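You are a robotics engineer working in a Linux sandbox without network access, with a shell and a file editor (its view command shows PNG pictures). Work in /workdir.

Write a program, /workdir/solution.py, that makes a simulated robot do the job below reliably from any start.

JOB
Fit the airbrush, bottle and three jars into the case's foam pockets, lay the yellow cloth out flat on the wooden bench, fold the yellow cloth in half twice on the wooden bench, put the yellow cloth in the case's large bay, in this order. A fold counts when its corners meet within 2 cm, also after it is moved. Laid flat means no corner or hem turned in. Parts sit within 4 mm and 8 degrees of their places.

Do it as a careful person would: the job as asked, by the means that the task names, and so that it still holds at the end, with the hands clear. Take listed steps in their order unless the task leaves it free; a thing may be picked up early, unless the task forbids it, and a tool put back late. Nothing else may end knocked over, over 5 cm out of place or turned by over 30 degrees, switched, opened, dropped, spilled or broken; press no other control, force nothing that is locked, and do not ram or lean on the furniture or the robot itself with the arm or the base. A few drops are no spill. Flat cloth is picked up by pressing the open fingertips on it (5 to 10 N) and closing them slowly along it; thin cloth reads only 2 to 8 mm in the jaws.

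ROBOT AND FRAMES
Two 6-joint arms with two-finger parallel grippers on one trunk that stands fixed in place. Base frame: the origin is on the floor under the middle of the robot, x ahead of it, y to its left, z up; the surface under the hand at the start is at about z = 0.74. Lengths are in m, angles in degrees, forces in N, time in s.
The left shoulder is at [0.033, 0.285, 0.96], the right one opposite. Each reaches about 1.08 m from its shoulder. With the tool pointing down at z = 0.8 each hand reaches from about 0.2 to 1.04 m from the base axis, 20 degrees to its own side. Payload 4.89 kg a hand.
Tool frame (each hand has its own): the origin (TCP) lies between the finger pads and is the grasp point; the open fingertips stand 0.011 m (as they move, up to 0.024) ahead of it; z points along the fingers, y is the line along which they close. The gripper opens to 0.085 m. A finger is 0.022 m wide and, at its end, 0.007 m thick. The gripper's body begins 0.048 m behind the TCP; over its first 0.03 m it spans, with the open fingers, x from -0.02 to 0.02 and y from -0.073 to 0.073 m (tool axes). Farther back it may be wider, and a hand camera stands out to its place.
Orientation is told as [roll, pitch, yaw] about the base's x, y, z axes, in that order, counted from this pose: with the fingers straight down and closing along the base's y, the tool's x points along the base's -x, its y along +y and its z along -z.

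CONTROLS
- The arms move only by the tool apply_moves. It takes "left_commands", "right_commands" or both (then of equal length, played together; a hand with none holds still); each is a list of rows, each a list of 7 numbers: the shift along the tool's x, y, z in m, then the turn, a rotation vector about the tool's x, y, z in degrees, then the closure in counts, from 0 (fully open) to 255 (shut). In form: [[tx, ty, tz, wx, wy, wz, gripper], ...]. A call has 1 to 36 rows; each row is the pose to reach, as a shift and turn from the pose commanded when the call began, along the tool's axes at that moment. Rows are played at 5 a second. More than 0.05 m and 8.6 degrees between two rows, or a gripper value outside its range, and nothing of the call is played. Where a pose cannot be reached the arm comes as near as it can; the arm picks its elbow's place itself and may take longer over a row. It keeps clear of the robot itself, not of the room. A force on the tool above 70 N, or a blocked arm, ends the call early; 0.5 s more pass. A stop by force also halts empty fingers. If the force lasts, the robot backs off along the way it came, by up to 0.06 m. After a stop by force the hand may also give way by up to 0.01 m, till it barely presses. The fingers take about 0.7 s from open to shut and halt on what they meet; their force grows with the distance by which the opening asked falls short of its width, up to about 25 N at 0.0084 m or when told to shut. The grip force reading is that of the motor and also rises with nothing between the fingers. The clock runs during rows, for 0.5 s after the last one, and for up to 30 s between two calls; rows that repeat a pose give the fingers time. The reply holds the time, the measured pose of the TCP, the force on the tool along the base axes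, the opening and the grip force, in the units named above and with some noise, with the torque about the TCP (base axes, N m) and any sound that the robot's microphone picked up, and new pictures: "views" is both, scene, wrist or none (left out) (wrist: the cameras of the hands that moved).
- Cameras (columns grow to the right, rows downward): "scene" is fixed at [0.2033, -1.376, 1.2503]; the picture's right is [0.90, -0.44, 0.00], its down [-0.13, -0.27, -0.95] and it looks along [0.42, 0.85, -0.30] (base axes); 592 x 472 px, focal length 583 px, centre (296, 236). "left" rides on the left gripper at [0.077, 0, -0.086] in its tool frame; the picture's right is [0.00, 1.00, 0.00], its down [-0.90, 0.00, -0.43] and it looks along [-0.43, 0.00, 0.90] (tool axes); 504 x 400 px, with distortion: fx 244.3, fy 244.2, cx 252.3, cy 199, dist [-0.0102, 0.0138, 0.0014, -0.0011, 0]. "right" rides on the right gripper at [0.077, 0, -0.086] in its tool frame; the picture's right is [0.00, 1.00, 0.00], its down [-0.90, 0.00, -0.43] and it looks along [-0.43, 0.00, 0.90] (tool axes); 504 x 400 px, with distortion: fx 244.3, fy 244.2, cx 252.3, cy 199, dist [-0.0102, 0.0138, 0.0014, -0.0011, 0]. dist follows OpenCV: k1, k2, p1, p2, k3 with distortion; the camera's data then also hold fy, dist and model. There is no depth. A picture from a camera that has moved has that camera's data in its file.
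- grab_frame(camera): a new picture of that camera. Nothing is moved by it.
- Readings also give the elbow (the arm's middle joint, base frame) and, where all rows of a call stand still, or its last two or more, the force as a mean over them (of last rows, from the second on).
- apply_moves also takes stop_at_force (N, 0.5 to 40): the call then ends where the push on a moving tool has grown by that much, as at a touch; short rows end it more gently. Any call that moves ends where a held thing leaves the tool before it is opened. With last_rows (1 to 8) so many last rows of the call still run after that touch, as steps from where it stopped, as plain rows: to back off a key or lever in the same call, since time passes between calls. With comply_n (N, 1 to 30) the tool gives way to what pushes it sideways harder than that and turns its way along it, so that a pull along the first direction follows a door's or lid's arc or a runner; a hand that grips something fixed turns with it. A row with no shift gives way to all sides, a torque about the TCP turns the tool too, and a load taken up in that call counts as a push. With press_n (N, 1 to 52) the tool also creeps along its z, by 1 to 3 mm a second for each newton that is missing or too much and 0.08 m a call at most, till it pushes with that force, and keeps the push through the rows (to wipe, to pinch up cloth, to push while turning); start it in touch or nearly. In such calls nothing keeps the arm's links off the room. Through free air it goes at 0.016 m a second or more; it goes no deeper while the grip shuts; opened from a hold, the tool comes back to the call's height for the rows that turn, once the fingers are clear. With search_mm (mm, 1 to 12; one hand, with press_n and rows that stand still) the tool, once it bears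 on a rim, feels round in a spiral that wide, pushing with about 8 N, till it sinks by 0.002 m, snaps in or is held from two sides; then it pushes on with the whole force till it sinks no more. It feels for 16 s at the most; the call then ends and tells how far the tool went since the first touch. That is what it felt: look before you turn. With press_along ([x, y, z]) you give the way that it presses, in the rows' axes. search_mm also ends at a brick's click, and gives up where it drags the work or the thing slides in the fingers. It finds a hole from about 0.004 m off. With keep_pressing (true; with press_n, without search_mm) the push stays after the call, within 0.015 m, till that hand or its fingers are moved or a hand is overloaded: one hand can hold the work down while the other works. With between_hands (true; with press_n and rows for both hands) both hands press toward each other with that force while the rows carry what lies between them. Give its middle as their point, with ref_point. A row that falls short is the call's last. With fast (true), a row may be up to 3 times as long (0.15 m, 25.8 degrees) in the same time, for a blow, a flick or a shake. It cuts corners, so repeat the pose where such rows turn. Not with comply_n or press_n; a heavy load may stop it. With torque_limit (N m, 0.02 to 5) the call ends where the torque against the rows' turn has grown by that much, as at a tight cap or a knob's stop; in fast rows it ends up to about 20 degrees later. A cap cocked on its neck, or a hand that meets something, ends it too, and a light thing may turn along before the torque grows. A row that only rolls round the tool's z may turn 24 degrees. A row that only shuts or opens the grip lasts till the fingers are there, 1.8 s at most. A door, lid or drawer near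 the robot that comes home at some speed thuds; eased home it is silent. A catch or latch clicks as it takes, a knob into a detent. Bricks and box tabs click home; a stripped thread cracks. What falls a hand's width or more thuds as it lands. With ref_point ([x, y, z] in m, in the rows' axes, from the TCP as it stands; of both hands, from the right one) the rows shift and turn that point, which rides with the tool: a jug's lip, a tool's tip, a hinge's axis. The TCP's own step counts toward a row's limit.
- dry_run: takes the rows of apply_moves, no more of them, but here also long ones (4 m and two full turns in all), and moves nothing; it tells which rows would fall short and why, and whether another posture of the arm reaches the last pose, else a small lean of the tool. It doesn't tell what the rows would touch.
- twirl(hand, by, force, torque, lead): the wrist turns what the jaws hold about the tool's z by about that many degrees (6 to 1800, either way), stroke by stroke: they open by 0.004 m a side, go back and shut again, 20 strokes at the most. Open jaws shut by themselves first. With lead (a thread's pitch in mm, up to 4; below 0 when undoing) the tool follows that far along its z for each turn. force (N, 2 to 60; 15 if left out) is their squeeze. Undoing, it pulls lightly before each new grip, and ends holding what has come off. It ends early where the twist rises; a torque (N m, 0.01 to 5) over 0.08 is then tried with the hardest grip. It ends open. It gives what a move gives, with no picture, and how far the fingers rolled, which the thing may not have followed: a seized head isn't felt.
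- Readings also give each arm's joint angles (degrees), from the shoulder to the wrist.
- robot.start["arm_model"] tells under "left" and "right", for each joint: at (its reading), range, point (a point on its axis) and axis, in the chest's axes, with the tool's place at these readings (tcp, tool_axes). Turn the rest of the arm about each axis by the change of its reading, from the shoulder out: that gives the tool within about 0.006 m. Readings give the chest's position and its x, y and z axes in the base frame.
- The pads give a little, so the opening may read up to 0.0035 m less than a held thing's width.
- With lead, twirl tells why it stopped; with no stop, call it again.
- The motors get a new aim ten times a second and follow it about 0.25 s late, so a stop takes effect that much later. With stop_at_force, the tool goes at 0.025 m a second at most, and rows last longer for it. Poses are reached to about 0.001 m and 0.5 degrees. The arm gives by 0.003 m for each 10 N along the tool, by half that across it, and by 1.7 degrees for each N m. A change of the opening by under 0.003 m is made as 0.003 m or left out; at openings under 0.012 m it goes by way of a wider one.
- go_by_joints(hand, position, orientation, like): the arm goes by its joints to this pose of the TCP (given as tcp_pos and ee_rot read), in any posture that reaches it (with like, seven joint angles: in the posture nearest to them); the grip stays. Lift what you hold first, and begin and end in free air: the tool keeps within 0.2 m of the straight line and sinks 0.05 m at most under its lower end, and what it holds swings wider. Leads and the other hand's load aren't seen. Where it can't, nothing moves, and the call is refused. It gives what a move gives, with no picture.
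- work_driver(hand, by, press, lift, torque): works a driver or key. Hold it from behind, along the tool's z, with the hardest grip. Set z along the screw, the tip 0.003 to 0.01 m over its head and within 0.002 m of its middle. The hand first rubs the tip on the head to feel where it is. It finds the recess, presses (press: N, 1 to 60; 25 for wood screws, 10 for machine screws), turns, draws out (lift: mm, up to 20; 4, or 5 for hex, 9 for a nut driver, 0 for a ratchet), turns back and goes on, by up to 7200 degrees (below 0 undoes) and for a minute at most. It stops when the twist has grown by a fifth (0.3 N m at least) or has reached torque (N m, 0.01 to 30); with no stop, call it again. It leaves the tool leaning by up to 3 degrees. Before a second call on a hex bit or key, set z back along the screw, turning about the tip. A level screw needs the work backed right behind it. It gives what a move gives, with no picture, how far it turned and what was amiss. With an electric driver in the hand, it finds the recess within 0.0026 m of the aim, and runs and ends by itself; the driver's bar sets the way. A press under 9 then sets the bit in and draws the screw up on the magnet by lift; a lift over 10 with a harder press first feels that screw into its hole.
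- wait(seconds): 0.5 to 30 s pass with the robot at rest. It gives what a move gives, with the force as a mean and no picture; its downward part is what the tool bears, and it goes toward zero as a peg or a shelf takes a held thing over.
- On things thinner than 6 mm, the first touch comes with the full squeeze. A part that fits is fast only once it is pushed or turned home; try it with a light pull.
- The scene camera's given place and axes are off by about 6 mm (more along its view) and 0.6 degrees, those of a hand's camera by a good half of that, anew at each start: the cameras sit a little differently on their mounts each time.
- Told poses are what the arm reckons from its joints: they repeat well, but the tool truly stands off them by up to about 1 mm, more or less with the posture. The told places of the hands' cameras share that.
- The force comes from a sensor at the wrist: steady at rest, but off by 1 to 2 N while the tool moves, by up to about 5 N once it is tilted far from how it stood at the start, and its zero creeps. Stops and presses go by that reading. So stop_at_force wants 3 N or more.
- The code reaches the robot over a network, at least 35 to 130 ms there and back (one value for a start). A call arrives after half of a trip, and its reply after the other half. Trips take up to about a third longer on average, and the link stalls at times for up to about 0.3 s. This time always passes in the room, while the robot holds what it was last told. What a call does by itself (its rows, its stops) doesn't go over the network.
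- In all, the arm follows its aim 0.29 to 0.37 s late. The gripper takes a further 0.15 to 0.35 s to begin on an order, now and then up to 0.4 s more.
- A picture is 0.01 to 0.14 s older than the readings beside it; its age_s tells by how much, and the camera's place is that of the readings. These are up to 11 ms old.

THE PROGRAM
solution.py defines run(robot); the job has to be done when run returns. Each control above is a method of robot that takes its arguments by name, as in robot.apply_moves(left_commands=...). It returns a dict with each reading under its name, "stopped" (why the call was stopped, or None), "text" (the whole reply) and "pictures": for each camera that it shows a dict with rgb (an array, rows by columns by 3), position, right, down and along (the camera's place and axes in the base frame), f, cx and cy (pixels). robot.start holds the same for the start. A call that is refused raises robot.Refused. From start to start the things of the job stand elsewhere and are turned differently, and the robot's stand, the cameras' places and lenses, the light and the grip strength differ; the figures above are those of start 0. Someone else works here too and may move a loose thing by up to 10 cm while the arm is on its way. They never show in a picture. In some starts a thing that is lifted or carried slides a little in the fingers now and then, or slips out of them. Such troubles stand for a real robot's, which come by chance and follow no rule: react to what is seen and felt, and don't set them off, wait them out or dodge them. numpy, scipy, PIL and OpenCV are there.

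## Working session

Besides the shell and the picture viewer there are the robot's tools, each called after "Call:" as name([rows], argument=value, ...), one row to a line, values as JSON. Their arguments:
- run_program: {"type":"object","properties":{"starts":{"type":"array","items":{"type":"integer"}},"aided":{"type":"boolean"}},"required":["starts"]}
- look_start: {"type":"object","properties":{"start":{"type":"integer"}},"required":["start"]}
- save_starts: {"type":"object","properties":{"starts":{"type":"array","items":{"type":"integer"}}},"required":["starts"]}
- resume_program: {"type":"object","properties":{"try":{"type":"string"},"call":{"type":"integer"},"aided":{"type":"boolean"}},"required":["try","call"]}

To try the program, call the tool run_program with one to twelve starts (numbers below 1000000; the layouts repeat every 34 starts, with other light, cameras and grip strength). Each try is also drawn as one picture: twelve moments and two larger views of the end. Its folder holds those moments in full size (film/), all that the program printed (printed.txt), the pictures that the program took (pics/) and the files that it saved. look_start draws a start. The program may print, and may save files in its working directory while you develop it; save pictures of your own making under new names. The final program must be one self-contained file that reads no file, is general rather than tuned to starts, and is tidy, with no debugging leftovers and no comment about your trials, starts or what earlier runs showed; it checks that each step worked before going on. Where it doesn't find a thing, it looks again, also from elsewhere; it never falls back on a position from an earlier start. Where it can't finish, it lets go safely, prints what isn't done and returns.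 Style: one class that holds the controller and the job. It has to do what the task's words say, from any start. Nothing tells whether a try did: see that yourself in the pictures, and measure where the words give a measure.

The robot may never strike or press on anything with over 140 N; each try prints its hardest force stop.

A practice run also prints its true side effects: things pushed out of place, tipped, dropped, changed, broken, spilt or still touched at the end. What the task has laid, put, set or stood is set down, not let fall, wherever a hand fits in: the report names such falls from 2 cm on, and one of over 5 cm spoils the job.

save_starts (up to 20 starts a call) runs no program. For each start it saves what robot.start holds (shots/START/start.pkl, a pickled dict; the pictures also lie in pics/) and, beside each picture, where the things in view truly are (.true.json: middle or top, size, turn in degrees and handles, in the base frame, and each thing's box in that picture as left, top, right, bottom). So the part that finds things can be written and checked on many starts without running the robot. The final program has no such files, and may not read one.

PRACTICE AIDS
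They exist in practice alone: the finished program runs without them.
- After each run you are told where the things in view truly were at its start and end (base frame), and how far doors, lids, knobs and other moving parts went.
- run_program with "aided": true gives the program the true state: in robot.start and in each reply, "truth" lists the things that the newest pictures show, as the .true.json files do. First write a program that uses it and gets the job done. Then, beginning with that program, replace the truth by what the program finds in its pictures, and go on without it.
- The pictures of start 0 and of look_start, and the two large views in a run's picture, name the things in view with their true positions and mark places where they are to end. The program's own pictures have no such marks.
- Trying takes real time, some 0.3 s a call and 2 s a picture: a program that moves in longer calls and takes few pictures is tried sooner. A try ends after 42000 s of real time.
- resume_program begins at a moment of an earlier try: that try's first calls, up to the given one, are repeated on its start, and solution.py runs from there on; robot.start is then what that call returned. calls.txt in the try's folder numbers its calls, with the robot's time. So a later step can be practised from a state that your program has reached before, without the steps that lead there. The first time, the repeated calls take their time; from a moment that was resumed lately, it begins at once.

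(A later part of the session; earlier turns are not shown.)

```bash
cd /workdir && cat src/75_lay.py src/70_air.py src/60_space.py
```

```text
    # ------------------------------------------------------------------ pinching and laying

    def footing(self, place, R, opening):
        """The pose in which jaws that come down at a place meet something, and how far a fingertip is off the ground then."""
        swept = [(x, y, finger_reach(opening)) for x in (-0.011, 0, 0.011) for y in np.linspace(-opening / 2, opening / 2, 11)]
        points = at_height(place, 0) + np.vstack([finger_points(opening), swept]) @ R.T
        boxes = [box for name, box in self.boxes.items() if name not in ("case", "shirt")] + case_boxes(self.case)
        z = max(self.top - points[:, 2].min(), *((box.top - points[:, 2])[outside(box, points) < 0.003].max(initial=0) for box in boxes))
        fingertips = place + np.outer([1, -1], R[:, 1]) * (opening + 0.007) / 2
        return (at_height(place, z), R), z - finger_reach(opening) - self.ground(fingertips).min()

    def grip_choices(self, places, opening, uneven=0.001):
        """Poses for hands that close along given directions at given places, the roomiest first."""
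        found = []
        for flips in itertools.product((-90, 90), repeat=len(places)):
            feet = {hand: self.footing(p, tool(yaw=heading(closing) + flip), opening) for (hand, (p, closing)), flip in zip(places.items(), flips)}
            if all(off < uneven for _, off in feet.values()):
                grips = {hand: pose for hand, (pose, _) in feet.items()}
                between = self.apart(self.others_parked(grips))
                if min(between, *(self.room(hand, *lifted(grips[hand], z), margin=2.0) for hand in grips for z in (0, 0.13))) > 0.004:
                    roll = sum(max(abs(self.posture(hand, *grips[hand]).joints[5]) - 100, 0) for hand in grips)
                    found.append((min(between, 0.1) - 0.001 * roll, grips))
        return [grips for _, grips in sorted(found, key=lambda entry: -entry[0])]

    def stands(self, places, out, opening):
        """Ways for the hands to stand with one pad at each place and the other farther out; each as places and upright axes."""
        return [{hand: (places[hand], R) for hand, (_, R) in grips.items()}
                for grips in self.grip_choices({hand: (p + opening / 2 * out, out) for hand, p in places.items()}, opening)]

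    def edge_poses(self, stands, out, height, lean, opening=0.0):
        """The poses of hands that lean toward out, their inner pads' ends so high over their stands."""
        return {hand: on_edge(at_height(p, self.ground(p) + height), R, out, lean, opening) for hand, (p, R) in stands.items()}

    def press(self, hands, force):
        self.play_pressing({hand: [self.pose(hand)] * 6 for hand in hands}, force)

    def touch_down(self, grips, opening, force, glides=None):
        """Sets open fingertips on the cloth; with glides they come so far close over it, and push over what stands up there."""
        starts = {hand: (p - (glides or {}).get(hand, 0.0), R) for hand, (p, R) in grips.items()}
        self.come(moved(starts, 0.025 * UP), opening)
        self.through([moved(starts, 0.006 * UP)], speed=0.025, stop_at_force=6)
        if glides:
            self.through([moved(grips, 0.005 * UP)], speed=0.05)
        self.press(grips, force)

    def rub(self, shifts, openings, force, rows):
        """Takes the jaws from one opening to another and each hand along by its shift, with the fingertips pressed down all the while."""
        shares = np.clip(np.arange(rows + 2) / rows, 0, 1)
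        widths = np.interp(shares, [0, 1], openings)
        ways = [(t, finger_reach(openings[0]) - finger_reach(width)) for t, width in zip(shares, widths)]
        rows = {hand: [backed((self.pose(hand)[0] + t * shift, self.pose(hand)[1]), -sink) for t, sink in ways[:1] + ways[:-1]]
                for hand, shift in shifts.items()}
        self.play_pressing(rows, force, {hand: [self.counts(width) for width in widths] for hand in shifts})

    def pinch(self, grips, opening, force=8):
        """Pinches the lying cloth and lifts it a little; False where a hand has got none."""
        self.touch_down(grips, opening, force)
        self.rub(dict.fromkeys(grips, 0.0), (opening, 0.0), force, 10)
        self.shift(list(grips), 0.025 * UP, speed=0.06)
        return all(HOLDS_CLOTH < self.opening(hand) < 0.014 for hand in grips)

    def scoop(self, stands, out, layers):
        """One finger pins the folded cloth while the other comes in along the bench under its edge; False where it gets other layers."""
        widths = np.interp(np.arange(12), [0, 10], [layers.opening, 0])
        leans = np.minimum(np.degrees(np.arcsin(layers.thick / (widths + 0.007))), layers.lean)
        steps = [self.edge_poses(stands, out, layers.thick, lean, width) for lean, width in zip(leans, widths)]
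        self.touch_down(steps[0], layers.opening, layers.force)
        rows = {hand: [(step[hand][0] + self.pose(hand)[0] - steps[0][hand][0], step[hand][1]) for step in steps[:1] + steps[:-1]] for hand in stands}
        self.play_pressing(rows, layers.force, {hand: [self.counts(width) for width in widths] for hand in stands})
        self.shift(list(stands), 0.02 * UP, speed=0.06)
        return all(layers.held[0] < self.opening(hand) < layers.held[1] for hand in stands)

    def unscoop(self, stands, out, wide):
        """Sets scooped cloth down; the inner finger pins it while the other draws out from under its edge."""
        self.through([self.edge_poses(stands, out, 0.008, 0)], speed=0.05)
        self.press(stands, 4)
        self.rub(dict.fromkeys(stands, wide / 2 * out), (0.0, wide), 4, 6)
        self.rise(stands)

    def pat(self, place, out, slide):
        """Presses the curled edge of folded cloth flat, with open jaws that slide toward out as they come down on it."""
        hands = sorted(HANDS, key=lambda hand: norm(self.pose(hand)[0] - place))
        for grips in [grips for hand in hands for grips in self.grip_choices({hand: (place, np.cross(UP, out))}, PAT_OPENING, 0.009)][:1]:
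            self.come(moved(grips, 0.035 * UP - slide * out), PAT_OPENING)
            self.through([moved(grips, 0.025 * UP - slide * out), moved(grips, 0.007 * UP)], speed=0.04)
            self.press(grips, 6)
            self.rise(grips)

    def feel(self, hand, foot, slide=0.0, glide=0.004):
        """Brings shut fingers down on a place, sliding there so high over the ground, and presses; gives the height at which they rest."""
        p, R = foot
        way = [at_height(self.pose(hand)[0], p[2] + 0.02), p - slide + 0.02 * UP, p - 0.7 * slide + glide * UP, p + glide * UP]
        self.move({hand: [(point, R) for point in way]}, speed=0.08)
        self.press([hand], 4)
        return self.pose(hand)[0][2]

    def plan_feel(self, corner, a, b):
        """A hand and its poses for feeling a corner: on bare ground beside it, on all of it, and on its tip; or None."""
        for hand, (u, v) in itertools.product(sorted(HANDS, key=lambda hand: abs(norm(corner - self.arms[hand].base) - 0.6)), ((a, b), (b, a))):
            place = lambda over: corner + (0.007 - over[0]) * u + (0.011 - over[1]) * v
            for grips in self.grip_choices({hand: (place(WHOLE_CORNER), u)}, 0.0):
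                p, R = grips[hand]
                poses = lambda overs: [(at_height(place(over), p[2]), R) for over in overs if place(over)[0] > self.bench.near
                                       and self.footing(place(over), R, 0.0)[0][0][2] < p[2] + 0.001
                                       and self.leeway_through([{hand: (at_height(place(over), p[2]), R)}]) > 0]
                bare, tips = poses([(-0.009, 0.03), (0.03, -0.009), (-0.009, 0.09), (0.09, -0.009)]), poses(CORNER_TIPS)
                if bare and tips and poses([(0.06, 0.06)]):
                    return Record(hand=hand, bare=bare[0], whole=(p, R), tips=tips)
        return None

    def land(self, hands, back=0.0):
        """Lowers shut fingers onto the cloth that they hold, moving back over the last of the way."""
        ways = {}
        for hand in hands:
            p, R = self.pose(hand)
            z = self.ground(p, 0.012) + FINGER_REACH + 0.005
            ways[hand] = [(at_height(p, min(p[2], z + 0.026)), R), (at_height(p + back, z), R)]
        self.move(ways, speed=0.05)

    def unpinch(self, hands):
        """Undoes a pinch that went wrong."""
        self.land(hands)
        self.press(hands, 5)
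        self.rub(dict.fromkeys(hands, 0.0), (0.0, PINCH), 5, 4)
        self.rise(hands)

    def smooth_out(self, out):
        """Sets the held hem down so that it isn't turned in, draws out the slack behind it, and strokes it flat."""
        self.land(HANDS, -0.025 * out)
        self.shift(HANDS, 0.055 * out, speed=0.08)
        self.press(HANDS, 5)
        self.press(HANDS, 13)
        self.rub(dict.fromkeys(HANDS, 0.031 * out), (0.0, 0.062), 13, 9)
        self.rise(HANDS)

    def release(self, hands, out):
        """Lets the laid cloth go, the hands moving toward out so that the fingers behind don't rub over it."""
        share, opening = np.linspace(0, 1, 5)[[1, 2, 3, 4, 4]], 0.044
        self.play({hand: [(self.pose(hand)[0] + t * opening / 2 * out, self.pose(hand)[1]) for t in share] for hand in hands},
                  {hand: [self.counts(min(1.5 * t, 1) * opening) for t in share] for hand in hands})
        self.rise(hands)

    def leeway_through(self, steps):
        """The least clearance through steps that end on the bench and through rising from there, with an idle hand parked."""
        return self.leeway(per_hand([self.others_parked(step) for step in [*steps, moved(steps[-1], 0.13 * UP)]]))

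    @staticmethod
    def in_frame(poses, facing):
        """Poses as seen from their middle, looking in a direction."""
        frame, middle = turn(UP, facing), np.mean([p for p, _ in poses.values()], axis=0)
        return {hand: (frame.T @ (p - middle) * [1, 1, 0], frame.T @ R) for hand, (p, R) in poses.items()}

    def drag_way(self, lay):
        """Waypoints that lay down cloth hanging so deep under the fingers, trailing as they move out to their end."""
        frame, depth, touch = turn(UP, lay.out), lay.depth, lay.depth + lay.sag + FINGER_REACH
        steps = [(-depth - lay.slide, touch + 0.03, lay.lean), (-depth - lay.slide + 0.005, touch + 0.012, lay.lean),
                 (-depth, touch - 0.02, lay.lean), (-0.02, lay.height + 0.008, 0), (0.0, lay.height, 0)]
        return {hand: [(at_height(lay.end + frame @ (p + [x, 0, 0]), self.ground(lay.end + frame @ p, 0.015) + z),
                        frame @ turn([0, 1, 0], lean) @ R) for x, z, lean in steps] for hand, (p, R) in lay.hold.items()}

    def lays(self, holds, outline, depth, final=True, slide=0.07, sag=0.022, height=0.032, course=0, enough=0.04):
        """Ways to lay the cloth down, the best first: those that have enough room round it, near the robot's middle and on course.

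        Each way to hold it gives the hands' poses and the heading in which it may be dragged from them. The outline is
        seen from the hands' middle, looking that way. Unless the lay is final, the cloth may lie on the board."""
        grid, found = self.bench_grid(0.0125), []
        off_all, off_tall, off_tall_on_way = self.free_map(), self.free_map(0.02), self.free_map(0.02, edge=False)
        for (grips, facing), out in itertools.product(holds, range(-180, 180, 10)):
            hold, frame, ends = self.in_frame(grips, facing), turn(UP, out), grid
            if abs(wrap(out - facing)) > 125 or (len(hold) == 2 and unit(frame @ hold["left"][0])[1] < -0.01):
                continue
            for hand, (p, _) in hold.items():
                ends = ends[self.within_reach(hand, ends + frame @ (p + [0.07, 0, 0]), 0.31, 0.9)
                            & self.within_reach(hand, ends + frame @ (p - [depth + slide, 0, 0]), 0.3, 0.92)]
            lying = ends[:, None] + outline @ frame.T
            clear = off_all(lying).min(axis=1)
            touching = lying - (depth + slide + 0.02 + outline[:, 0].min()) * toward(out)
            gap = np.minimum(clear if final else off_tall(lying).min(axis=1), off_tall_on_way(touching).min(axis=1) + 0.03)
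            merit = (np.minimum(gap, enough) + 0.1 * np.minimum(clear, 2 * enough) - 0.008 * abs(np.sin(np.radians(out - course)))
                     - 4e-5 * abs(wrap(out - facing)) - 0.03 * np.linalg.norm(lying.mean(axis=1)[:, :2] - [0.58, 0], axis=1))
            found += [(merit[k] - 1e-4 * lean, Record(grips=grips, hold=hold, end=ends[k], out=out, swing=wrap(out - facing), gap=gap[k], depth=depth,
                                                      slide=slide, sag=sag, height=height, lean=lean))
                      for k in np.argsort(-merit)[:15:3] for lean in (0, 22)]
        return [lay for _, lay in sorted(found, key=lambda entry: -entry[0])[:400]]

    def can_lay(self, lay):
        rows = {hand: [lifted(lay.grips[hand], 0.03), *points, lifted((points[-1][0] + 0.07 * toward(lay.out), points[-1][1]), 0.12)]
                for hand, points in self.drag_way(lay).items()}
        return self.leeway({hand: rows.get(hand, [self.park(hand)] * 7) for hand in HANDS}) > 0.006

    def plan_spread(self, holds, depth):
        """Where to lay the cloth out by two corners, with room to stroke its hem forward and to tug it back."""
        return next(filter(self.can_lay, self.lays(holds, oblong(depth - 0.02, CLOTH_SIDE + 0.05, CLOTH_SIDE), depth, height=0.07)), None)

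    def carry_to(self, goals):
        """Carries the cloth to where the hands are at their goals, turning two hands as one."""
        if len(goals) == 1:
            return self.move({hand: [goal] for hand, goal in goals.items()}, speed=0.13, turn_speed=30)
        start = {hand: self.pose(hand) for hand in HANDS}
        middles = [(poses["left"][0] + poses["right"][0]) / 2 for poses in (start, goals)]
        lines = [poses["left"][0] - poses["right"][0] for poses in (start, goals)]
        swing = wrap(heading(lines[1]) - heading(lines[0]))
        ways = {hand: Rotation.from_matrix(start[hand][1].T @ turn(UP, -swing) @ goals[hand][1]).as_rotvec() for hand in HANDS}
        targets = {hand: [] for hand in HANDS}
        for t in np.linspace(0, 1, 2 + int(abs(swing) / 15))[1:]:
            line = toward(heading(lines[0]) + t * swing) * (norm(lines[0]) + t * (norm(lines[1]) - norm(lines[0])))
            for hand in HANDS:
                targets[hand].append((middles[0] + t * (middles[1] - middles[0]) + self.side(hand) * line / 2,
                                      turn(UP, t * swing) @ start[hand][1] @ Rotation.from_rotvec(t * ways[hand]).as_matrix()))
        return self.move(targets, speed=0.16, turn_speed=34)

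    def drag(self, lay):
        """Lays the hanging cloth down."""
        points = self.drag_way(lay)
        self.carry_to({hand: way[0] for hand, way in points.items()})
        self.cloth_at = lay.end - lay.depth / 2 * toward(lay.out)
        self.keep_hold(points)
        self.move({hand: way[1:] for hand, way in points.items()}, speed=0.11)
        self.keep_hold(points)

    # ------------------------------------------------------------------ the cloth in the air

    def side_poses(self, hand, point, pitches):
        """Headings and axes in which a hand may come at a hanging point, the easiest first."""
        ahead = heading(point - self.arms[hand].base)
        for swing, pitch in itertools.product((0, 15, -15, 30, -30, 45, 60), pitches):
            course = ahead - self.side(hand) * swing
            yield toward(course), tool(0, pitch, course)

    def side_room(self, hand, p, R, margin=4.0):
        """The same as room, for a hand that points sideways, whose wrist also has to keep off the robot's body."""
        arm = self.arms[hand]
        return min(self.room(hand, p, R, margin), norm((p - arm.hand * R[:, 2] - arm.base)[:2]) - 0.255)

    def station(self, holder):
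        """A place high over free bench to hang the cloth, and a pose from which the other hand sees it there."""
        hand = OTHER[holder]
        grid = self.bench_grid(0.02)
        grid = grid[self.within_reach(holder, grid, 0.36, 0.69) & self.within_reach(hand, grid, 0.55, 0.9)]
        merit = (np.minimum(self.free(grid, 0.02), 0.14) + np.minimum(self.free(grid, 0.05, edge=False), 0.17)
                 - 0.15 * np.abs(grid[:, 1] + 0.1 * self.side(hand)) - 0.05 * self.within_reach(hand, grid, 0.0, 0.64))
        for spot in grid[np.argsort(-merit)]:
            place = spot + HANG_HEIGHT * UP
            if self.room(holder, place, tool(yaw=-90 * self.side(holder)), margin=3.0) < 0:
                continue
            for course, R in self.side_poses(hand, place, (-62, -52)):
                p = spot + 0.22 * UP - 0.29 * course - R @ CAMERA_PLACE
                if self.room(hand, p, R) > 0.02:
                    return place, (p, R)
        raise Trouble("there is no room to hang the cloth up")

    def keep_hold(self, hands):
        if not all(self.opening(hand) > HOLDS_CLOTH for hand in hands):
            raise Trouble("the cloth has slipped out of the jaws")

    def find_tip(self, holder):
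        """Hangs the cloth up and spins it before the other hand's camera; gives its lowest corner in the holder's axes."""
        hand = OTHER[holder]
        place, viewpoint = self.station(holder)
        spins = [tool(yaw=heading(place - self.arms[holder].base) - self.side(holder) * spin) for spin in (145, 100, 55, 10)]
        p, R = self.pose(hand)
        self.closure[hand] = 0
        ways = [{holder: [self.pose(holder), (place, spins[0])], hand: [(p + [0, 0.05 * self.side(hand), 0], R), *via, viewpoint]}
                for via in ([], [(viewpoint[0], upright(viewpoint[1]))])]
        self.move(max(ways, key=lambda way: self.leeway(self.plan(way, 0.22)) > 0), turn_speed=42)
        self.cloth_at = at_height(place, self.top)
        for drop in (0.0, 0.11, 0.2):
            self.go(holder, place - drop * UP, spins[0])
            self.rest(1.0)
            self.keep_hold([holder])
            views = [in_tool_axes(self.look(hand), self.pose(holder))]
            if (yellow(views[0]) & views[0].seen).sum() > 4500:
                break
        for R in spins[1:]:
            self.go(holder, place - drop * UP, R, turn_speed=42)
            self.keep_hold([holder])
            views.append(in_tool_axes(self.look(hand), self.pose(holder)))
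        tip = hanging_tip(views, 0.022)
        if tip is None or not 0.12 < tip.length < 0.5:
            raise Trouble("the hanging cloth isn't to be seen")
        return tip

    def take_tip(self, holder, tip):
        """The free hand comes at the hanging corner edge-on and takes it by its faces; False where it misses."""
        hand, p = OTHER[holder], self.pose(holder)[0]
        best = None
        for order, (course, axes) in enumerate(self.side_poses(hand, p, (-70, -60))):
            for way, height, away in itertools.product((tip.along, -tip.along), (0.14, 0.11, 0.17, 0.22), (0.0, 0.06, 0.12)):
                yaw = heading(course) - heading(TOOL_DOWN @ way)
                place, spun = at_height(p + away * unit(p - self.arms[hand].base), self.top + height + tip.grip[2]), tool(yaw=yaw)
                target = place + spun @ tip.grip
                before = target - 0.095 * course
                gap = min(self.room(holder, place, spun, margin=2.0), self.room(hand, target, axes), self.side_room(hand, before, axes, margin=6.0))
                merit = (min(gap, 0.02) - 2e-4 * order - 5e-5 * abs(wrap(yaw + 90 * self.side(holder))) - 0.1 * max(way @ tip.grip, 0)
                         - 0.03 * away)
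                if best is None or merit > best[0]:
                    best = (merit, place, spun, target, before, axes)
        _, place, spun, target, before, axes = best
        self.move({holder: [(place, spun)], hand: [(before, axes)]}, turn_speed=40)
        self.rest(1.0)
        self.go(hand, target, axes, speed=0.12)
        self.jaws([hand], 0.0, rows=2)
        if self.opening(hand) > HOLDS_CLOTH:
            return True
        self.jaws([hand], FULL_OPENING)
        self.go(hand, before)
        return False

    def level_hands(self, low, goals):
        """Swings the hand that holds the lower end up round the other one, till both are at their goals."""
        high = OTHER[low]
        start = {hand: self.pose(hand) for hand in HANDS}
        first, last = start[low][0] - start[high][0], goals[low][0] - goals[high][0]
        ways = {hand: self.between(hand, start[hand], goals[hand])[0] for hand in HANDS}
        targets = {hand: [] for hand in HANDS}
        for t in (0.25, 0.5, 0.75, 1.0):
            p, R = ways[high](t)
            line = unit(unit(first) * np.cos(t * np.pi / 2) + unit(last) * np.sin(t * np.pi / 2))
            targets[high].append((p, R))
            targets[low].append((p + line * (norm(first) + t * (norm(last) - norm(first)) - 0.02 * np.sin(t * np.pi)),
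                                 ways[low](t)[1]))
        return self.move(targets, speed=0.2, turn_speed=42)

    def abreast(self, middle, span):
        """Both hands side by side and pointing down, their cameras outward."""
        return {hand: (middle + [0, self.side(hand) * span / 2, 0], tool(yaw=-90 * self.side(hand))) for hand in HANDS}

    def span(self):
        return norm(self.pose("left")[0] - self.pose("right")[0])

    def stretch(self):
        """Draws the cloth taut between the hands, gently."""
        way = unit(self.pose("left")[0] - self.pose("right")[0])
        pull = float(np.clip(3 - self.force("left") @ way, 1, 6.5))
        for rows in (9, 8, 8, 8):
            self.keep_hold(HANDS)
            (p, R), span = self.pose("left"), self.span()
            self.play({"left": [(p, R)] * rows}, press_n=pull, press_along=[float(v) for v in R.T @ way])
            if self.span() < span + 0.012:
                break
        self.keep_hold(HANDS)

    def find_diagonal(self, holder):
        """Passes the hanging cloth from hand to hand, by its lowest corner, till the hands hold two opposite corners.

        Gives the hands that hold it: only one where it hangs doubled, like a tube as long as its side, and doesn't open."""
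        by_corner, tubes = False, 0
        for _ in range(7):
            tip = self.find_tip(holder)
            tubes += by_corner and 0.255 < tip.length < 0.305
            if tubes > 1:
                break
            if self.take_tip(holder, tip):
                self.level_hands(OTHER[holder], self.abreast(self.cloth_at + 0.38 * UP, max(self.span() - 0.025, 0.17)))
                if by_corner and tip.length > 0.38 and min(map(self.opening, HANDS)) > HOLDS_CLOTH:
                    self.stretch()
                    return HANDS
                if self.opening(OTHER[holder]) > HOLDS_CLOTH:
                    self.jaws([holder], FULL_OPENING, rows=2)
                    holder, by_corner = OTHER[holder], True
        hand = OTHER[holder]
        p, R = self.pose(hand)
        ways = [{hand: [*via, self.park(hand)]} for via in ([], [(p, upright(R))], [(at_height(p, self.top + 0.28), upright(R))])]
        self.move(max(ways, key=lambda way: self.leeway(self.plan(way, 0.22))))
        return [holder]

    # ------------------------------------------------------------------ room on the bench

    def free(self, points, lowest=0.0, edge=True):
        """Level distance of points from the bench's ends and from all that stands higher than so much on it."""
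        x, y = points[..., 0], points[..., 1]
        gaps = [self.bench.far - x, self.bench.left - y, y - self.bench.right] + [x - self.bench.near] * edge
        return np.min(gaps + [outside(box, points) for box in self.boxes.values() if box.top > self.top + lowest], axis=0)

    def free_map(self, lowest=0.0, edge=True):
        """The same as free, as a function that is quick for very many points."""
        table = self.free(np.moveaxis(np.mgrid[0:1.3:0.003, -0.9:0.9:0.003], 0, -1), lowest, edge)
        return lambda points: table[tuple(np.moveaxis(np.clip(np.rint((points[..., :2] + [0, 0.9]) / 0.003), 0, np.array(table.shape) - 1).astype(int), -1, 0))]

    def bench_grid(self, step):
        x, y = np.mgrid[max(self.bench.near, 0.3):1.0:step, -0.45:0.55:step]
        return np.column_stack([x.ravel(), y.ravel(), np.full(x.size, self.top)])

    def within_reach(self, hand, points, nearest=0.33, farthest=0.88):
        span = np.linalg.norm((points - self.arms[hand].base)[..., :2], axis=-1)
        return (span > nearest) & (span < farthest)

    def push(self, name, away, most, from_bay=False):
        """Slides the board or the case, square to its sides, by so much at the most and not off the bench."""
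        box = self.boxes[name]
        axes = turn(UP, box.yaw)
        side = int(np.argmax(np.abs(away @ axes)))
        way = axes[:, side] * np.sign(away @ axes[:, side])
        margins = box.middle[:2] - np.abs(axes[:2, :2]) @ box.half - [self.bench.near, self.bench.right + 0.03]
        distance = min([most] + [margin / -part for margin, part in zip(margins, way) if part < -0.01])
        wall, opening = (axes @ BAY_MIDDLE @ way + BAY_SIZE[side] / 2, 0.04) if from_bay else (-box.half[side], 0.075)
        for hand in sorted(HANDS, key=lambda hand: norm(box.middle - self.arms[hand].base)):
            for grips in self.grip_choices({hand: (box.middle + (wall - 0.021) * way, np.cross(UP, way))}, opening, uneven=0.009):
                p, R = lifted(grips[hand], 0.0025)
                if distance > 0.008 and self.room(hand, p + (0.01 + distance) * way + 0.1 * UP, R) > 0:
                    self.come({hand: (p + 0.03 * UP, R)}, opening)
                    self.go(hand, p, speed=0.025, stop_at_force=6)
                    start = self.pose(hand)[0]
                    self.shift([hand], (0.01 + distance) * way, speed=0.02, stop_at_force=25)
                    box.middle = box.middle + max((self.pose(hand)[0] - start) @ way - 0.01, 0) * way
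                    self.case = at_height(self.boxes["case"].middle, self.top), self.case[1]
                    self.note_packed(self.packed)
                    self.shift([hand], -0.01 * way, speed=0.05)
                    self.rise([hand])
                    return

    def make_room(self):
        """Widens the space between the board and the case, where the cloth wouldn't lie free in it."""
        self.case_from = self.boxes["case"].middle
        grips = self.abreast(np.array([0.55, 0.0, self.top + 0.3]), CLOTH_SIDE - 2 * SIDE_IN)
        for name, other in (("board", "case"), ("case", "board")):
            lay = self.plan_spread([(grips, 0), (grips, 180)], 0.27)
            lack = ROOM_WANTED - (lay.gap if lay else -0.02)
            if "board" in self.boxes and lack > 0.008:
                here = self.boxes[name].middle
                most = min(3.5 * lack, 0.13) if name == "case" else MOST_SHIFT - norm(here - self.homes[name])
                self.push(name, here - self.boxes[other].middle, most, from_bay=name == "case")
                self.survey()

    def put_case_back(self):
        """Slides the case back, where making room has left it far from its place."""
        for _ in range(3):
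            here = self.boxes["case"].middle
            if norm(here - self.homes["case"]) < MOST_SHIFT or norm(here - self.case_from) < 0.015:
                return
            self.push("case", self.case_from - here, norm(here - self.case_from))
            self.check_case(self.close_up(self.case[0], self.top + 0.2))
        raise Trouble("the case isn't back in its place")
```

```bash
cd /workdir && cat src/09_shape.py src/40_look.py; grep -n "def check_case" -A32 src/50_pack.py;  grep -n "def check_pockets" -A32 src/50_pack.py
```

```text
def yellowness(view):
    """How much of each pixel the yellow cloth fills, from 0 to 1."""
    mask, pale = yellow(view) & view.seen, 1 - np.exp(view.blue)
    if mask.sum() < 100:
        return np.zeros(mask.shape)
    return np.maximum(np.clip(pale / np.median(pale[mask]), 0, 1) * grown(mask, 2), ~grown(~mask, 2))


def cloth_shape(views, z, around, reach=0.33):
    """The cloth's outline on a level, near a place; None where the views don't show it.

    The rim's points are in order; those that border on what is hidden aren't sure."""
    grid = np.stack(np.mgrid[-reach:reach:SHAPE_STEP, -reach:reach:SHAPE_STEP, 0:1], axis=-1)[:, :, 0] + at_height(around, 0)
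    level = from_above(views, yellowness, z, grid)
    found = patches(np.nan_to_num(level) > 0.5, 0.001 / SHAPE_STEP ** 2)
    if not found:
        return None
    mask = ndimage.binary_fill_holes(found[0])
    column, row = max(cv2.findContours(mask.astype(np.uint8), cv2.RETR_EXTERNAL, cv2.CHAIN_APPROX_NONE)[0], key=len)[:, 0].T
    hidden = grown(np.pad(np.isnan(level), 1, constant_values=True), 3)[1:-1, 1:-1]
    rim = ndimage.gaussian_filter1d(grid[row, column], 0.8, axis=0, mode="wrap")
    return Record(rim=rim, sure=~hidden[row, column], inner=grid[mask], middle=grid[mask].mean(axis=0), area=mask.sum() * SHAPE_STEP ** 2,
                  shade=lambda points: np.log(from_above(views, lambda view: view.light, z, points)))


def tips(shape):
    """The outline's pointed places: each with its direction, its angle, and how straight its two sides are."""
    rim, count = shape.rim, len(shape.rim)
    near, far = (int(length / SHAPE_STEP / 1.1) for length in (0.008, 0.04))
    before, after = np.roll(rim, far, axis=0) - rim, np.roll(rim, -far, axis=0) - rim
    bulge = np.cross(before, after)[:, 2] * np.sign(np.cross(rim - shape.middle, before)[:, 2].sum())
    angle = np.degrees(np.arctan2(bulge, (before * after).sum(axis=1))) % 360 + 1e-6 * np.arange(count)
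    found = []
    for k in np.flatnonzero((angle < 135) & (angle == ndimage.minimum_filter1d(angle, 2 * far + 1, mode="wrap")) & shape.sure):
        sides = [rim[(k + way * np.arange(near, far + near)) % count] for way in (-1, 1)]
        ways = [unit(side[-4:].mean(axis=0) - side[:4].mean(axis=0)) for side in sides]
        crooked = max(np.abs(np.cross(side - side.mean(axis=0), way)[:, 2]).max() for side, way in zip(sides, ways))
        crossing = meet([side.mean(axis=0) for side in sides], ways)[0]
        blunt = float(np.linalg.norm(rim - crossing, axis=1).min())
        found.append(Record(p=crossing if blunt < 0.008 else rim[k], out=-unit(ways[0] + ways[1]), angle=degrees_between(*ways),
                            flaw=blunt + 2 * crooked))
    return found


def bounds(shape):
    """The rectangle that the outline follows best: its middle, axes and size, and how far the outline strays from it."""
    points = shape.rim[shape.sure]
    middle, size, yaw = cv2.minAreaRect((1000 * shape.rim[:, :2]).astype(np.float32))
    box = lambda x: box_at(x[:2], x[2], x[3:], 0)
    x = optimize.least_squares(lambda x: outside(box(x), points), [*np.divide(middle, 1000), yaw, *np.divide(size, 1000)],
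                               loss="soft_l1", f_scale=0.001, x_scale=[1, 1, 300, 1, 1]).x
    axes, strays = turn(UP, x[2]), outside(box(x), points)
    corners = at_height(x, 0) + np.array([(1, 1, 0), (-1, 1, 0), (-1, -1, 0), (1, -1, 0)]) * [x[3], x[4], 0] / 2 @ axes.T
    return Record(middle=at_height(x, 0), axes=axes, size=x[3:] + SHAPE_STEP, corners=corners, excess=float(strays.max()), lack=float(-strays.min()),
                  blunt=np.linalg.norm(points - corners[:, None], axis=2).min(axis=1))


def nearest_side(box, way):
    """The direction from a rectangle's middle to the side that lies most that way, and how far off that side is."""
    k = int(np.argmax(np.abs(way @ box.axes[:, :2])))
    return box.axes[:, k] * np.sign(way @ box.axes[:, k]), box.size[k] / 2


def corner_of(shape, a, b):
    """The outline's corner toward two directions that are square to each other: as far out in each as the outline gets near it."""
    near = shape.rim[np.linalg.norm(shape.rim - shape.rim[np.argmax(shape.rim @ (a + b))], axis=1) < 0.02]
    return a * (near @ a).max() + b * (near @ b).max()


def hanging_tip(views, rise):
    """The lowest corner of hanging cloth, from views all round in axes whose z points down; None where they don't show it.

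    Gives its length, the place to take it so far above its tip, and the level direction in which it lies there."""
    masks = [(patches(yellow(view) & view.seen, 1500) or [None])[0] for view in views]
    if any(mask is None for mask in masks):
        return None
    sights = [rays(view, np.argwhere(mask)[:, ::-1]) for view, mask in zip(views, masks)]
    origins = np.array([view.origin for view in views])
    lowest = np.array([unit(d[d[:, 2] > d[:, 2].max() - 0.005].mean(axis=0)) for d in sights])
    misses = lambda p: np.linalg.norm(np.cross(p - origins, lowest), axis=1)
    groups = [list(group) for size in (2, 3, 4) for group in itertools.combinations(range(len(views)), size)]
    tip = min((meet(origins[group], lowest[group])[0] for group in groups), key=lambda p: np.minimum(misses(p), 0.009).sum() + 0.1 * misses(p).sum())
    across, middles, widths = [], [], []
    for origin, d in zip(origins, sights):
        ahead = unit((tip - origin) * [1, 1, 0])
        points = origin + d * ((tip - origin) @ ahead / (d @ ahead))[:, None] - tip
        across.append(np.cross(UP, ahead))
        band = np.append(points[(np.abs(points[:, 2] + rise) < 0.002) & (np.abs(points @ across[-1]) < 0.06)] @ across[-1], 0)
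        middles.append((band.max() + band.min()) / 2)
        widths.append(np.ptp(band))
    x, y, _ = np.transpose(across)
    _, even, odd = np.linalg.lstsq(np.c_[np.ones(len(x)), x * x - y * y, 2 * x * y], np.square(widths), rcond=None)[0]
    return Record(length=tip[2], grip=tip + np.linalg.lstsq(across, middles, rcond=None)[0] - rise * UP,
                  along=toward(heading([even, odd]) / 2), miss=float(np.sort(misses(tip))[-2]))


def roughness(tip):
    return tip.flaw + 2e-4 * abs(tip.angle - 90)


def sides(shape):
    """The outline's sides from corner to corner, each with how far it is from being one whole, flat hem."""
    found = []
    for a, b in itertools.combinations(tips(shape), 2):
        length, line = norm(a.p - b.p), unit(b.p - a.p)
        if 0.25 < length < 0.36 and 55 < degrees_between(a.out, b.out) < 125:
            inward = np.cross(UP, line) * np.sign(np.cross(UP, line) @ (shape.middle - a.p))
            along, inside = ((shape.rim - a.p) @ np.transpose([line, inward])).T
            bow = np.abs(inside[(np.abs(along - length / 2) < length / 2 - 0.03) & (inside < 0.07)]).max(initial=0)
            band = a.p + np.moveaxis(np.mgrid[0.008:length - 0.008:0.003, 0.006:0.045:0.003], 0, -1) @ [line, inward]
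            steps = np.abs(np.diff(ndimage.gaussian_filter(shape.shade(band), [2, 0.6]), axis=1))
            ruffle = np.nan_to_num(steps, nan=0.02).max(axis=1).mean()
            fault = (max(abs(length - 0.334) - 0.004, 0) + 0.3 * max(ruffle - 0.017, 0) + 0.3 * max(bow - 0.004, 0)
                     + sum(max(tip.flaw - 0.006, 0) + 4e-4 * max(abs(tip.angle - 90) - 4, 0) for tip in (a, b)))
            found.append(Record(ends=(a, b), middle=(a.p + b.p) / 2, inward=inward, length=length, fault=fault))
    return found


def crossings(shape, point, way):
    """Where a line through a point crosses the outline, ahead and behind."""
    near = shape.rim[np.abs((shape.rim - point) @ np.cross(UP, way)) < 0.012]
    offsets = (near - point) @ way
    return point + np.outer([np.median(np.append(offsets[side * offsets > 0], 0)) for side in (1, -1)], way)


def neat(shape, folds, slack):
    """Whether the outline is that of the cloth lying flat, or folded so many times; slack widens what is let pass."""
    box = bounds(shape)
    off = np.sort(box.size) / (CLOTH_SIDE * np.array([(1, 1), (0.5, 1), (0.5, 0.5)][folds]) + 0.004) - 1
    if folds:
        return bool(off.max() < 0.042 * slack and off.min() > -0.058 * slack and max(box.excess, box.lack) < 0.014 * slack)
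    return bool(off.max() < 0.035 * slack and off.min() > -0.028 * slack and max(box.excess, box.lack) < 0.008 * slack and box.blunt.max() < 0.011 * slack)


def rim_of(corners):
    """Points round a level polygon, and a few within it."""
    corners = np.c_[corners, np.zeros(len(corners))]
    return np.vstack([corners, (corners + corners.mean(axis=0)) / 2, along_lines(np.stack([corners, np.roll(corners, -1, axis=0)], axis=1), 0.03)[0]])


def oblong(behind, length, width):
    return rim_of([(-behind, width / 2), (-behind, -width / 2), (length - behind, -width / 2), (length - behind, width / 2)])


def squared(pose, line):
    """A pose turned about the vertical, the shorter way, till its jaws close square to a line."""
    return pose[0], turn(UP, wrap(2 * (heading(line) - heading(pose[1][:, 0]))) / 2) @ pose[1]


def moved(stands, shift):
    return {hand: (p + shift, R) for hand, (p, R) in stands.items()}


def on_edge(edge, R, out, lean, opening=0.0):
    """The pose of a hand that is leaned toward out, with the end of its other side's pad at edge."""
    axes = turn(np.cross(UP, out), lean) @ R
    return edge - axes @ [0, -np.sign(R[:, 1] @ out) * opening / 2, finger_reach(opening)], axes


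    # ------------------------------------------------------------------ looking

    def look(self, camera):
        """A new view, with the camera's place corrected and the robot marked as hiding what is behind it."""
        self.rest()
        view = remounted(as_view(self.robot.grab_frame(camera=camera)["pictures"][camera]), self.mount[camera])
        round_one = np.vstack([RING[::3], 0.7 * (RING[::3] + UP), 0.7 * (RING[::3] - UP), UP, -UP])
        for hand in HANDS:
            p, R = self.pose(hand)
            hide(view, [p + body @ R.T for body in gripper_bodies(self.opening(hand))])
            balls = self.outline(hand, p, R, margin=-2.0)
            if hand != camera and balls is not None:
                hide(view, [ball[:3] + 1.15 * ball[3] * round_one for ball in balls[:-3]])
        return add_colours(view, self.wood[camera]) if camera in self.wood else view

    def sweep(self, stops, height):
        """Views from both hands' cameras; each stop gives how far ahead they stand and how far to the side each does."""
        self.rise(HANDS)
        views = []
        for x, *sides in stops:
            self.travel({hand: (np.array([x, min(y, self.bench.left - 0.16), self.top + height]), tool()) for hand, y in zip(HANDS, sides)},
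                        brisk=True, opening=FULL_OPENING)
            views += [self.look(hand) for hand in HANDS]
        return views

    def calibrate(self):
        """Finds how the hands' cameras sit on their mounts, and how they show the wood."""
        told = [in_tool_axes(as_view(self.robot.start["pictures"][hand]), self.pose(hand)) for hand in HANDS]
        views = self.sweep(SURVEY_STOPS[:0:-1], SURVEY_HEIGHT)
        for k, hand in enumerate(HANDS):
            self.mount[hand] = mount_error([told[k]] + [Record(**{**vars(told[k]), "rgb": view.rgb}) for view in views[k::2]])[0]
            self.wood[hand] = wood_colour(views[k::2], self.top)
        self.wood["scene"] = wood_colour([self.look("scene")], self.top)

    def survey(self):
        """Maps the bench and the larger things on it; gives the views."""
        views = self.sweep(SURVEY_STOPS, SURVEY_HEIGHT)
        self.bench = find_bench(views, self.top)
        grid = self.bench.grid
        wood = np.nan_to_num(from_above(views, lambda view: tinted(view, "wood"), self.top, grid)) > 0.55
        self.bench.bare = MAP_STEP * ndimage.distance_transform_edt(np.pad(closed(wood, 1), 1))[1:-1, 1:-1]
        self.heap = find_heap(views, yellow, self.top, 0.075, grid)
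        found = {"board": find_board(views, self.top, grid),
                 "shirt": find_heap(views, lambda view: tinted(view, "teal"), self.top, 0.052, grid)}
        self.boxes.update({name: box for name, box in found.items() if box})
        self.cloth_at = at_height(self.heap.middle, self.top) if self.heap else None
        guess = spot_case(views, self.top, grid)
        if guess is not None:
            self.note_case(views, guess, [(6, 4, 2, 2)])
        self.homes = {**{name: box.middle for name, box in self.boxes.items()}, **self.homes}
        return views

    def note_case(self, views, guess, tries, covering=()):
        """Measures the case's place, given a guess, leaving out what parts cover; False where the views don't show it there."""
        frame = lambda x, y, yaw: (np.array([x, y, self.top]), turn(UP, yaw))
        parts = [*covering, *(seated(index, frame(*guess)) for index in self.packed)]
        views = [Record(**{**vars(view), "seen": view.seen.copy()}) for view in views]
        for view in views:
            hide(view, [body for part in parts for body in part_bodies(part)])
        (x, y, yaw), share = max((fit_case(views, self.top, guess, reaches) for reaches in tries), key=lambda fit: fit[1])
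        if share > CASE_SHARE:
            self.case = frame(x, y, yaw)
            self.boxes["case"] = box_at((x, y), yaw, CASE_SIZE, self.top + CASE_SIZE[2])
            self.note_packed(self.packed)
        return share > CASE_SHARE

    def check_case(self, views, covering=()):
        """Measures the case anew in close views."""
        return self.note_case(views, [*self.case[0][:2], heading(self.case[1][:, 0])], [(3, 2, 2), (6, 3, 2), (12, 6, 3, 2)], covering)

    def over(self, point, height, aheads, unlike=()):
        """The idle hand that looks at a point best, and its poses for that, with the fingers so far beyond the point.

        The camera is kept off the sides from which it has looked already."""
        best = None
        for lean, hand, yaw in itertools.product((0, 14, 26), self.idle(), range(-180, 180, 30)):
            frame = at_height(point, self.top), turn(np.cross(UP, [0.3, 0, 0] - at_height(point, 0)), lean)
            poses = [placed(frame, ((height - self.top + 0.001 * lean) * UP + ahead * toward(yaw), tool(yaw=yaw))) for ahead in aheads]
            gap = min(min(self.room(hand, *pose), self.apart(self.others_parked({hand: pose}))) for pose in poses)
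            merit = (min(gap, 0.015) - 3e-4 * lean - 0.004 * norm(point - self.arms[hand].base)
                     - 1e-5 * degrees_between(poses[0][1][:, 0], self.pose(hand)[1][:, 0])
                     - 0.006 * sum(degrees_between(poses[0][1][:, 0], side) < 75 for side in unlike))
            if best is None or merit > best[0]:
                best = (merit, gap, hand, poses)
        if best[1] < 0:
            raise Trouble("a place is out of the cameras' reach")
        return best[2:]

    def close_up(self, point, height):
        hand, poses = self.over(point, height, (0.06, -0.04))
        self.come({hand: poses[0]}, FULL_OPENING)
        views = [self.look(hand)]
        self.move({hand: poses[1:]}, speed=0.12)
        return views + [self.look(hand)]

    def see_cloth(self, height=0.41, looks=3):
        """The cloth's outline, from as many views as it takes to show all of it."""
        views, sides = [], []
        for _ in range(looks):
            hand, (pose,) = self.over(self.cloth_at, self.top + height, (-0.01,), sides)
            self.come({hand: pose}, FULL_OPENING)
            views.append(self.look(hand))
            sides.append(pose[1][:, 0])
            shape = cloth_shape(views, self.ground(self.cloth_at, -0.004) + 0.002, self.cloth_at)
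            if shape is None or shape.sure.mean() < 0.1:
                self.cloth_at = None
                raise Trouble("the cloth isn't where it was")
            self.cloth_at = at_height(shape.middle, self.top)
            if shape.sure.all():
                break
        return shape

267:    def check_pockets(self, indices):
268-        """Looks whether some pockets hold their parts as they should, and takes out a part that sits badly."""
269-        places = [self.place_of(index) for index in indices]
270-        views = [add_marks(view) for view in self.close_up(np.mean([place.p for place in places], axis=0), self.top + CLEAR_HEIGHT)]
271-        if not self.check_case(views):
272-            raise Trouble("the case has moved")
273-        self.note_packed(self.packed - {index for index in indices if self.stands_empty(index, views)})
274-        for index in self.packed & set(indices):
275-            part = self.misfit(index, views)
276-            if part:
277-                self.note_packed(self.packed - {index})
278-                self.advance(part)
279-                return False
280-        return self.packed.issuperset(indices)
281-
282-    def advance(self, part):
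283-        """Takes a part one step on: into its pocket, or else to where it is better to be had. False if it is hemmed in."""
284-        grips = self.grips_on(part)
285-        plan = self.pocket_for(part, grips) or self.spot_for(part, grips)
286-        if not plan:
287-            return False
288-        grip, into_pocket = plan[0], len(plan) == 3
289-        self.take(part, grip)
290-        self.parts = [other for other in self.parts if other is not part]
291-        origin = self.pose(grip.hand)
292-        if not (self.fit_in if into_pocket else self.set_down)(part, *plan):
293-            self.bring(grip.hand, part.kind, origin)
294-            self.lower(grip.hand, origin)
295-            self.let_go(grip.hand)
296-            raise Trouble(f"the {part.kind.name} couldn't be put where it was to go")
297-        if into_pocket:
298-            self.note_packed(self.packed | {plan[1]})
299-            self.check_pockets([plan[1]])
```

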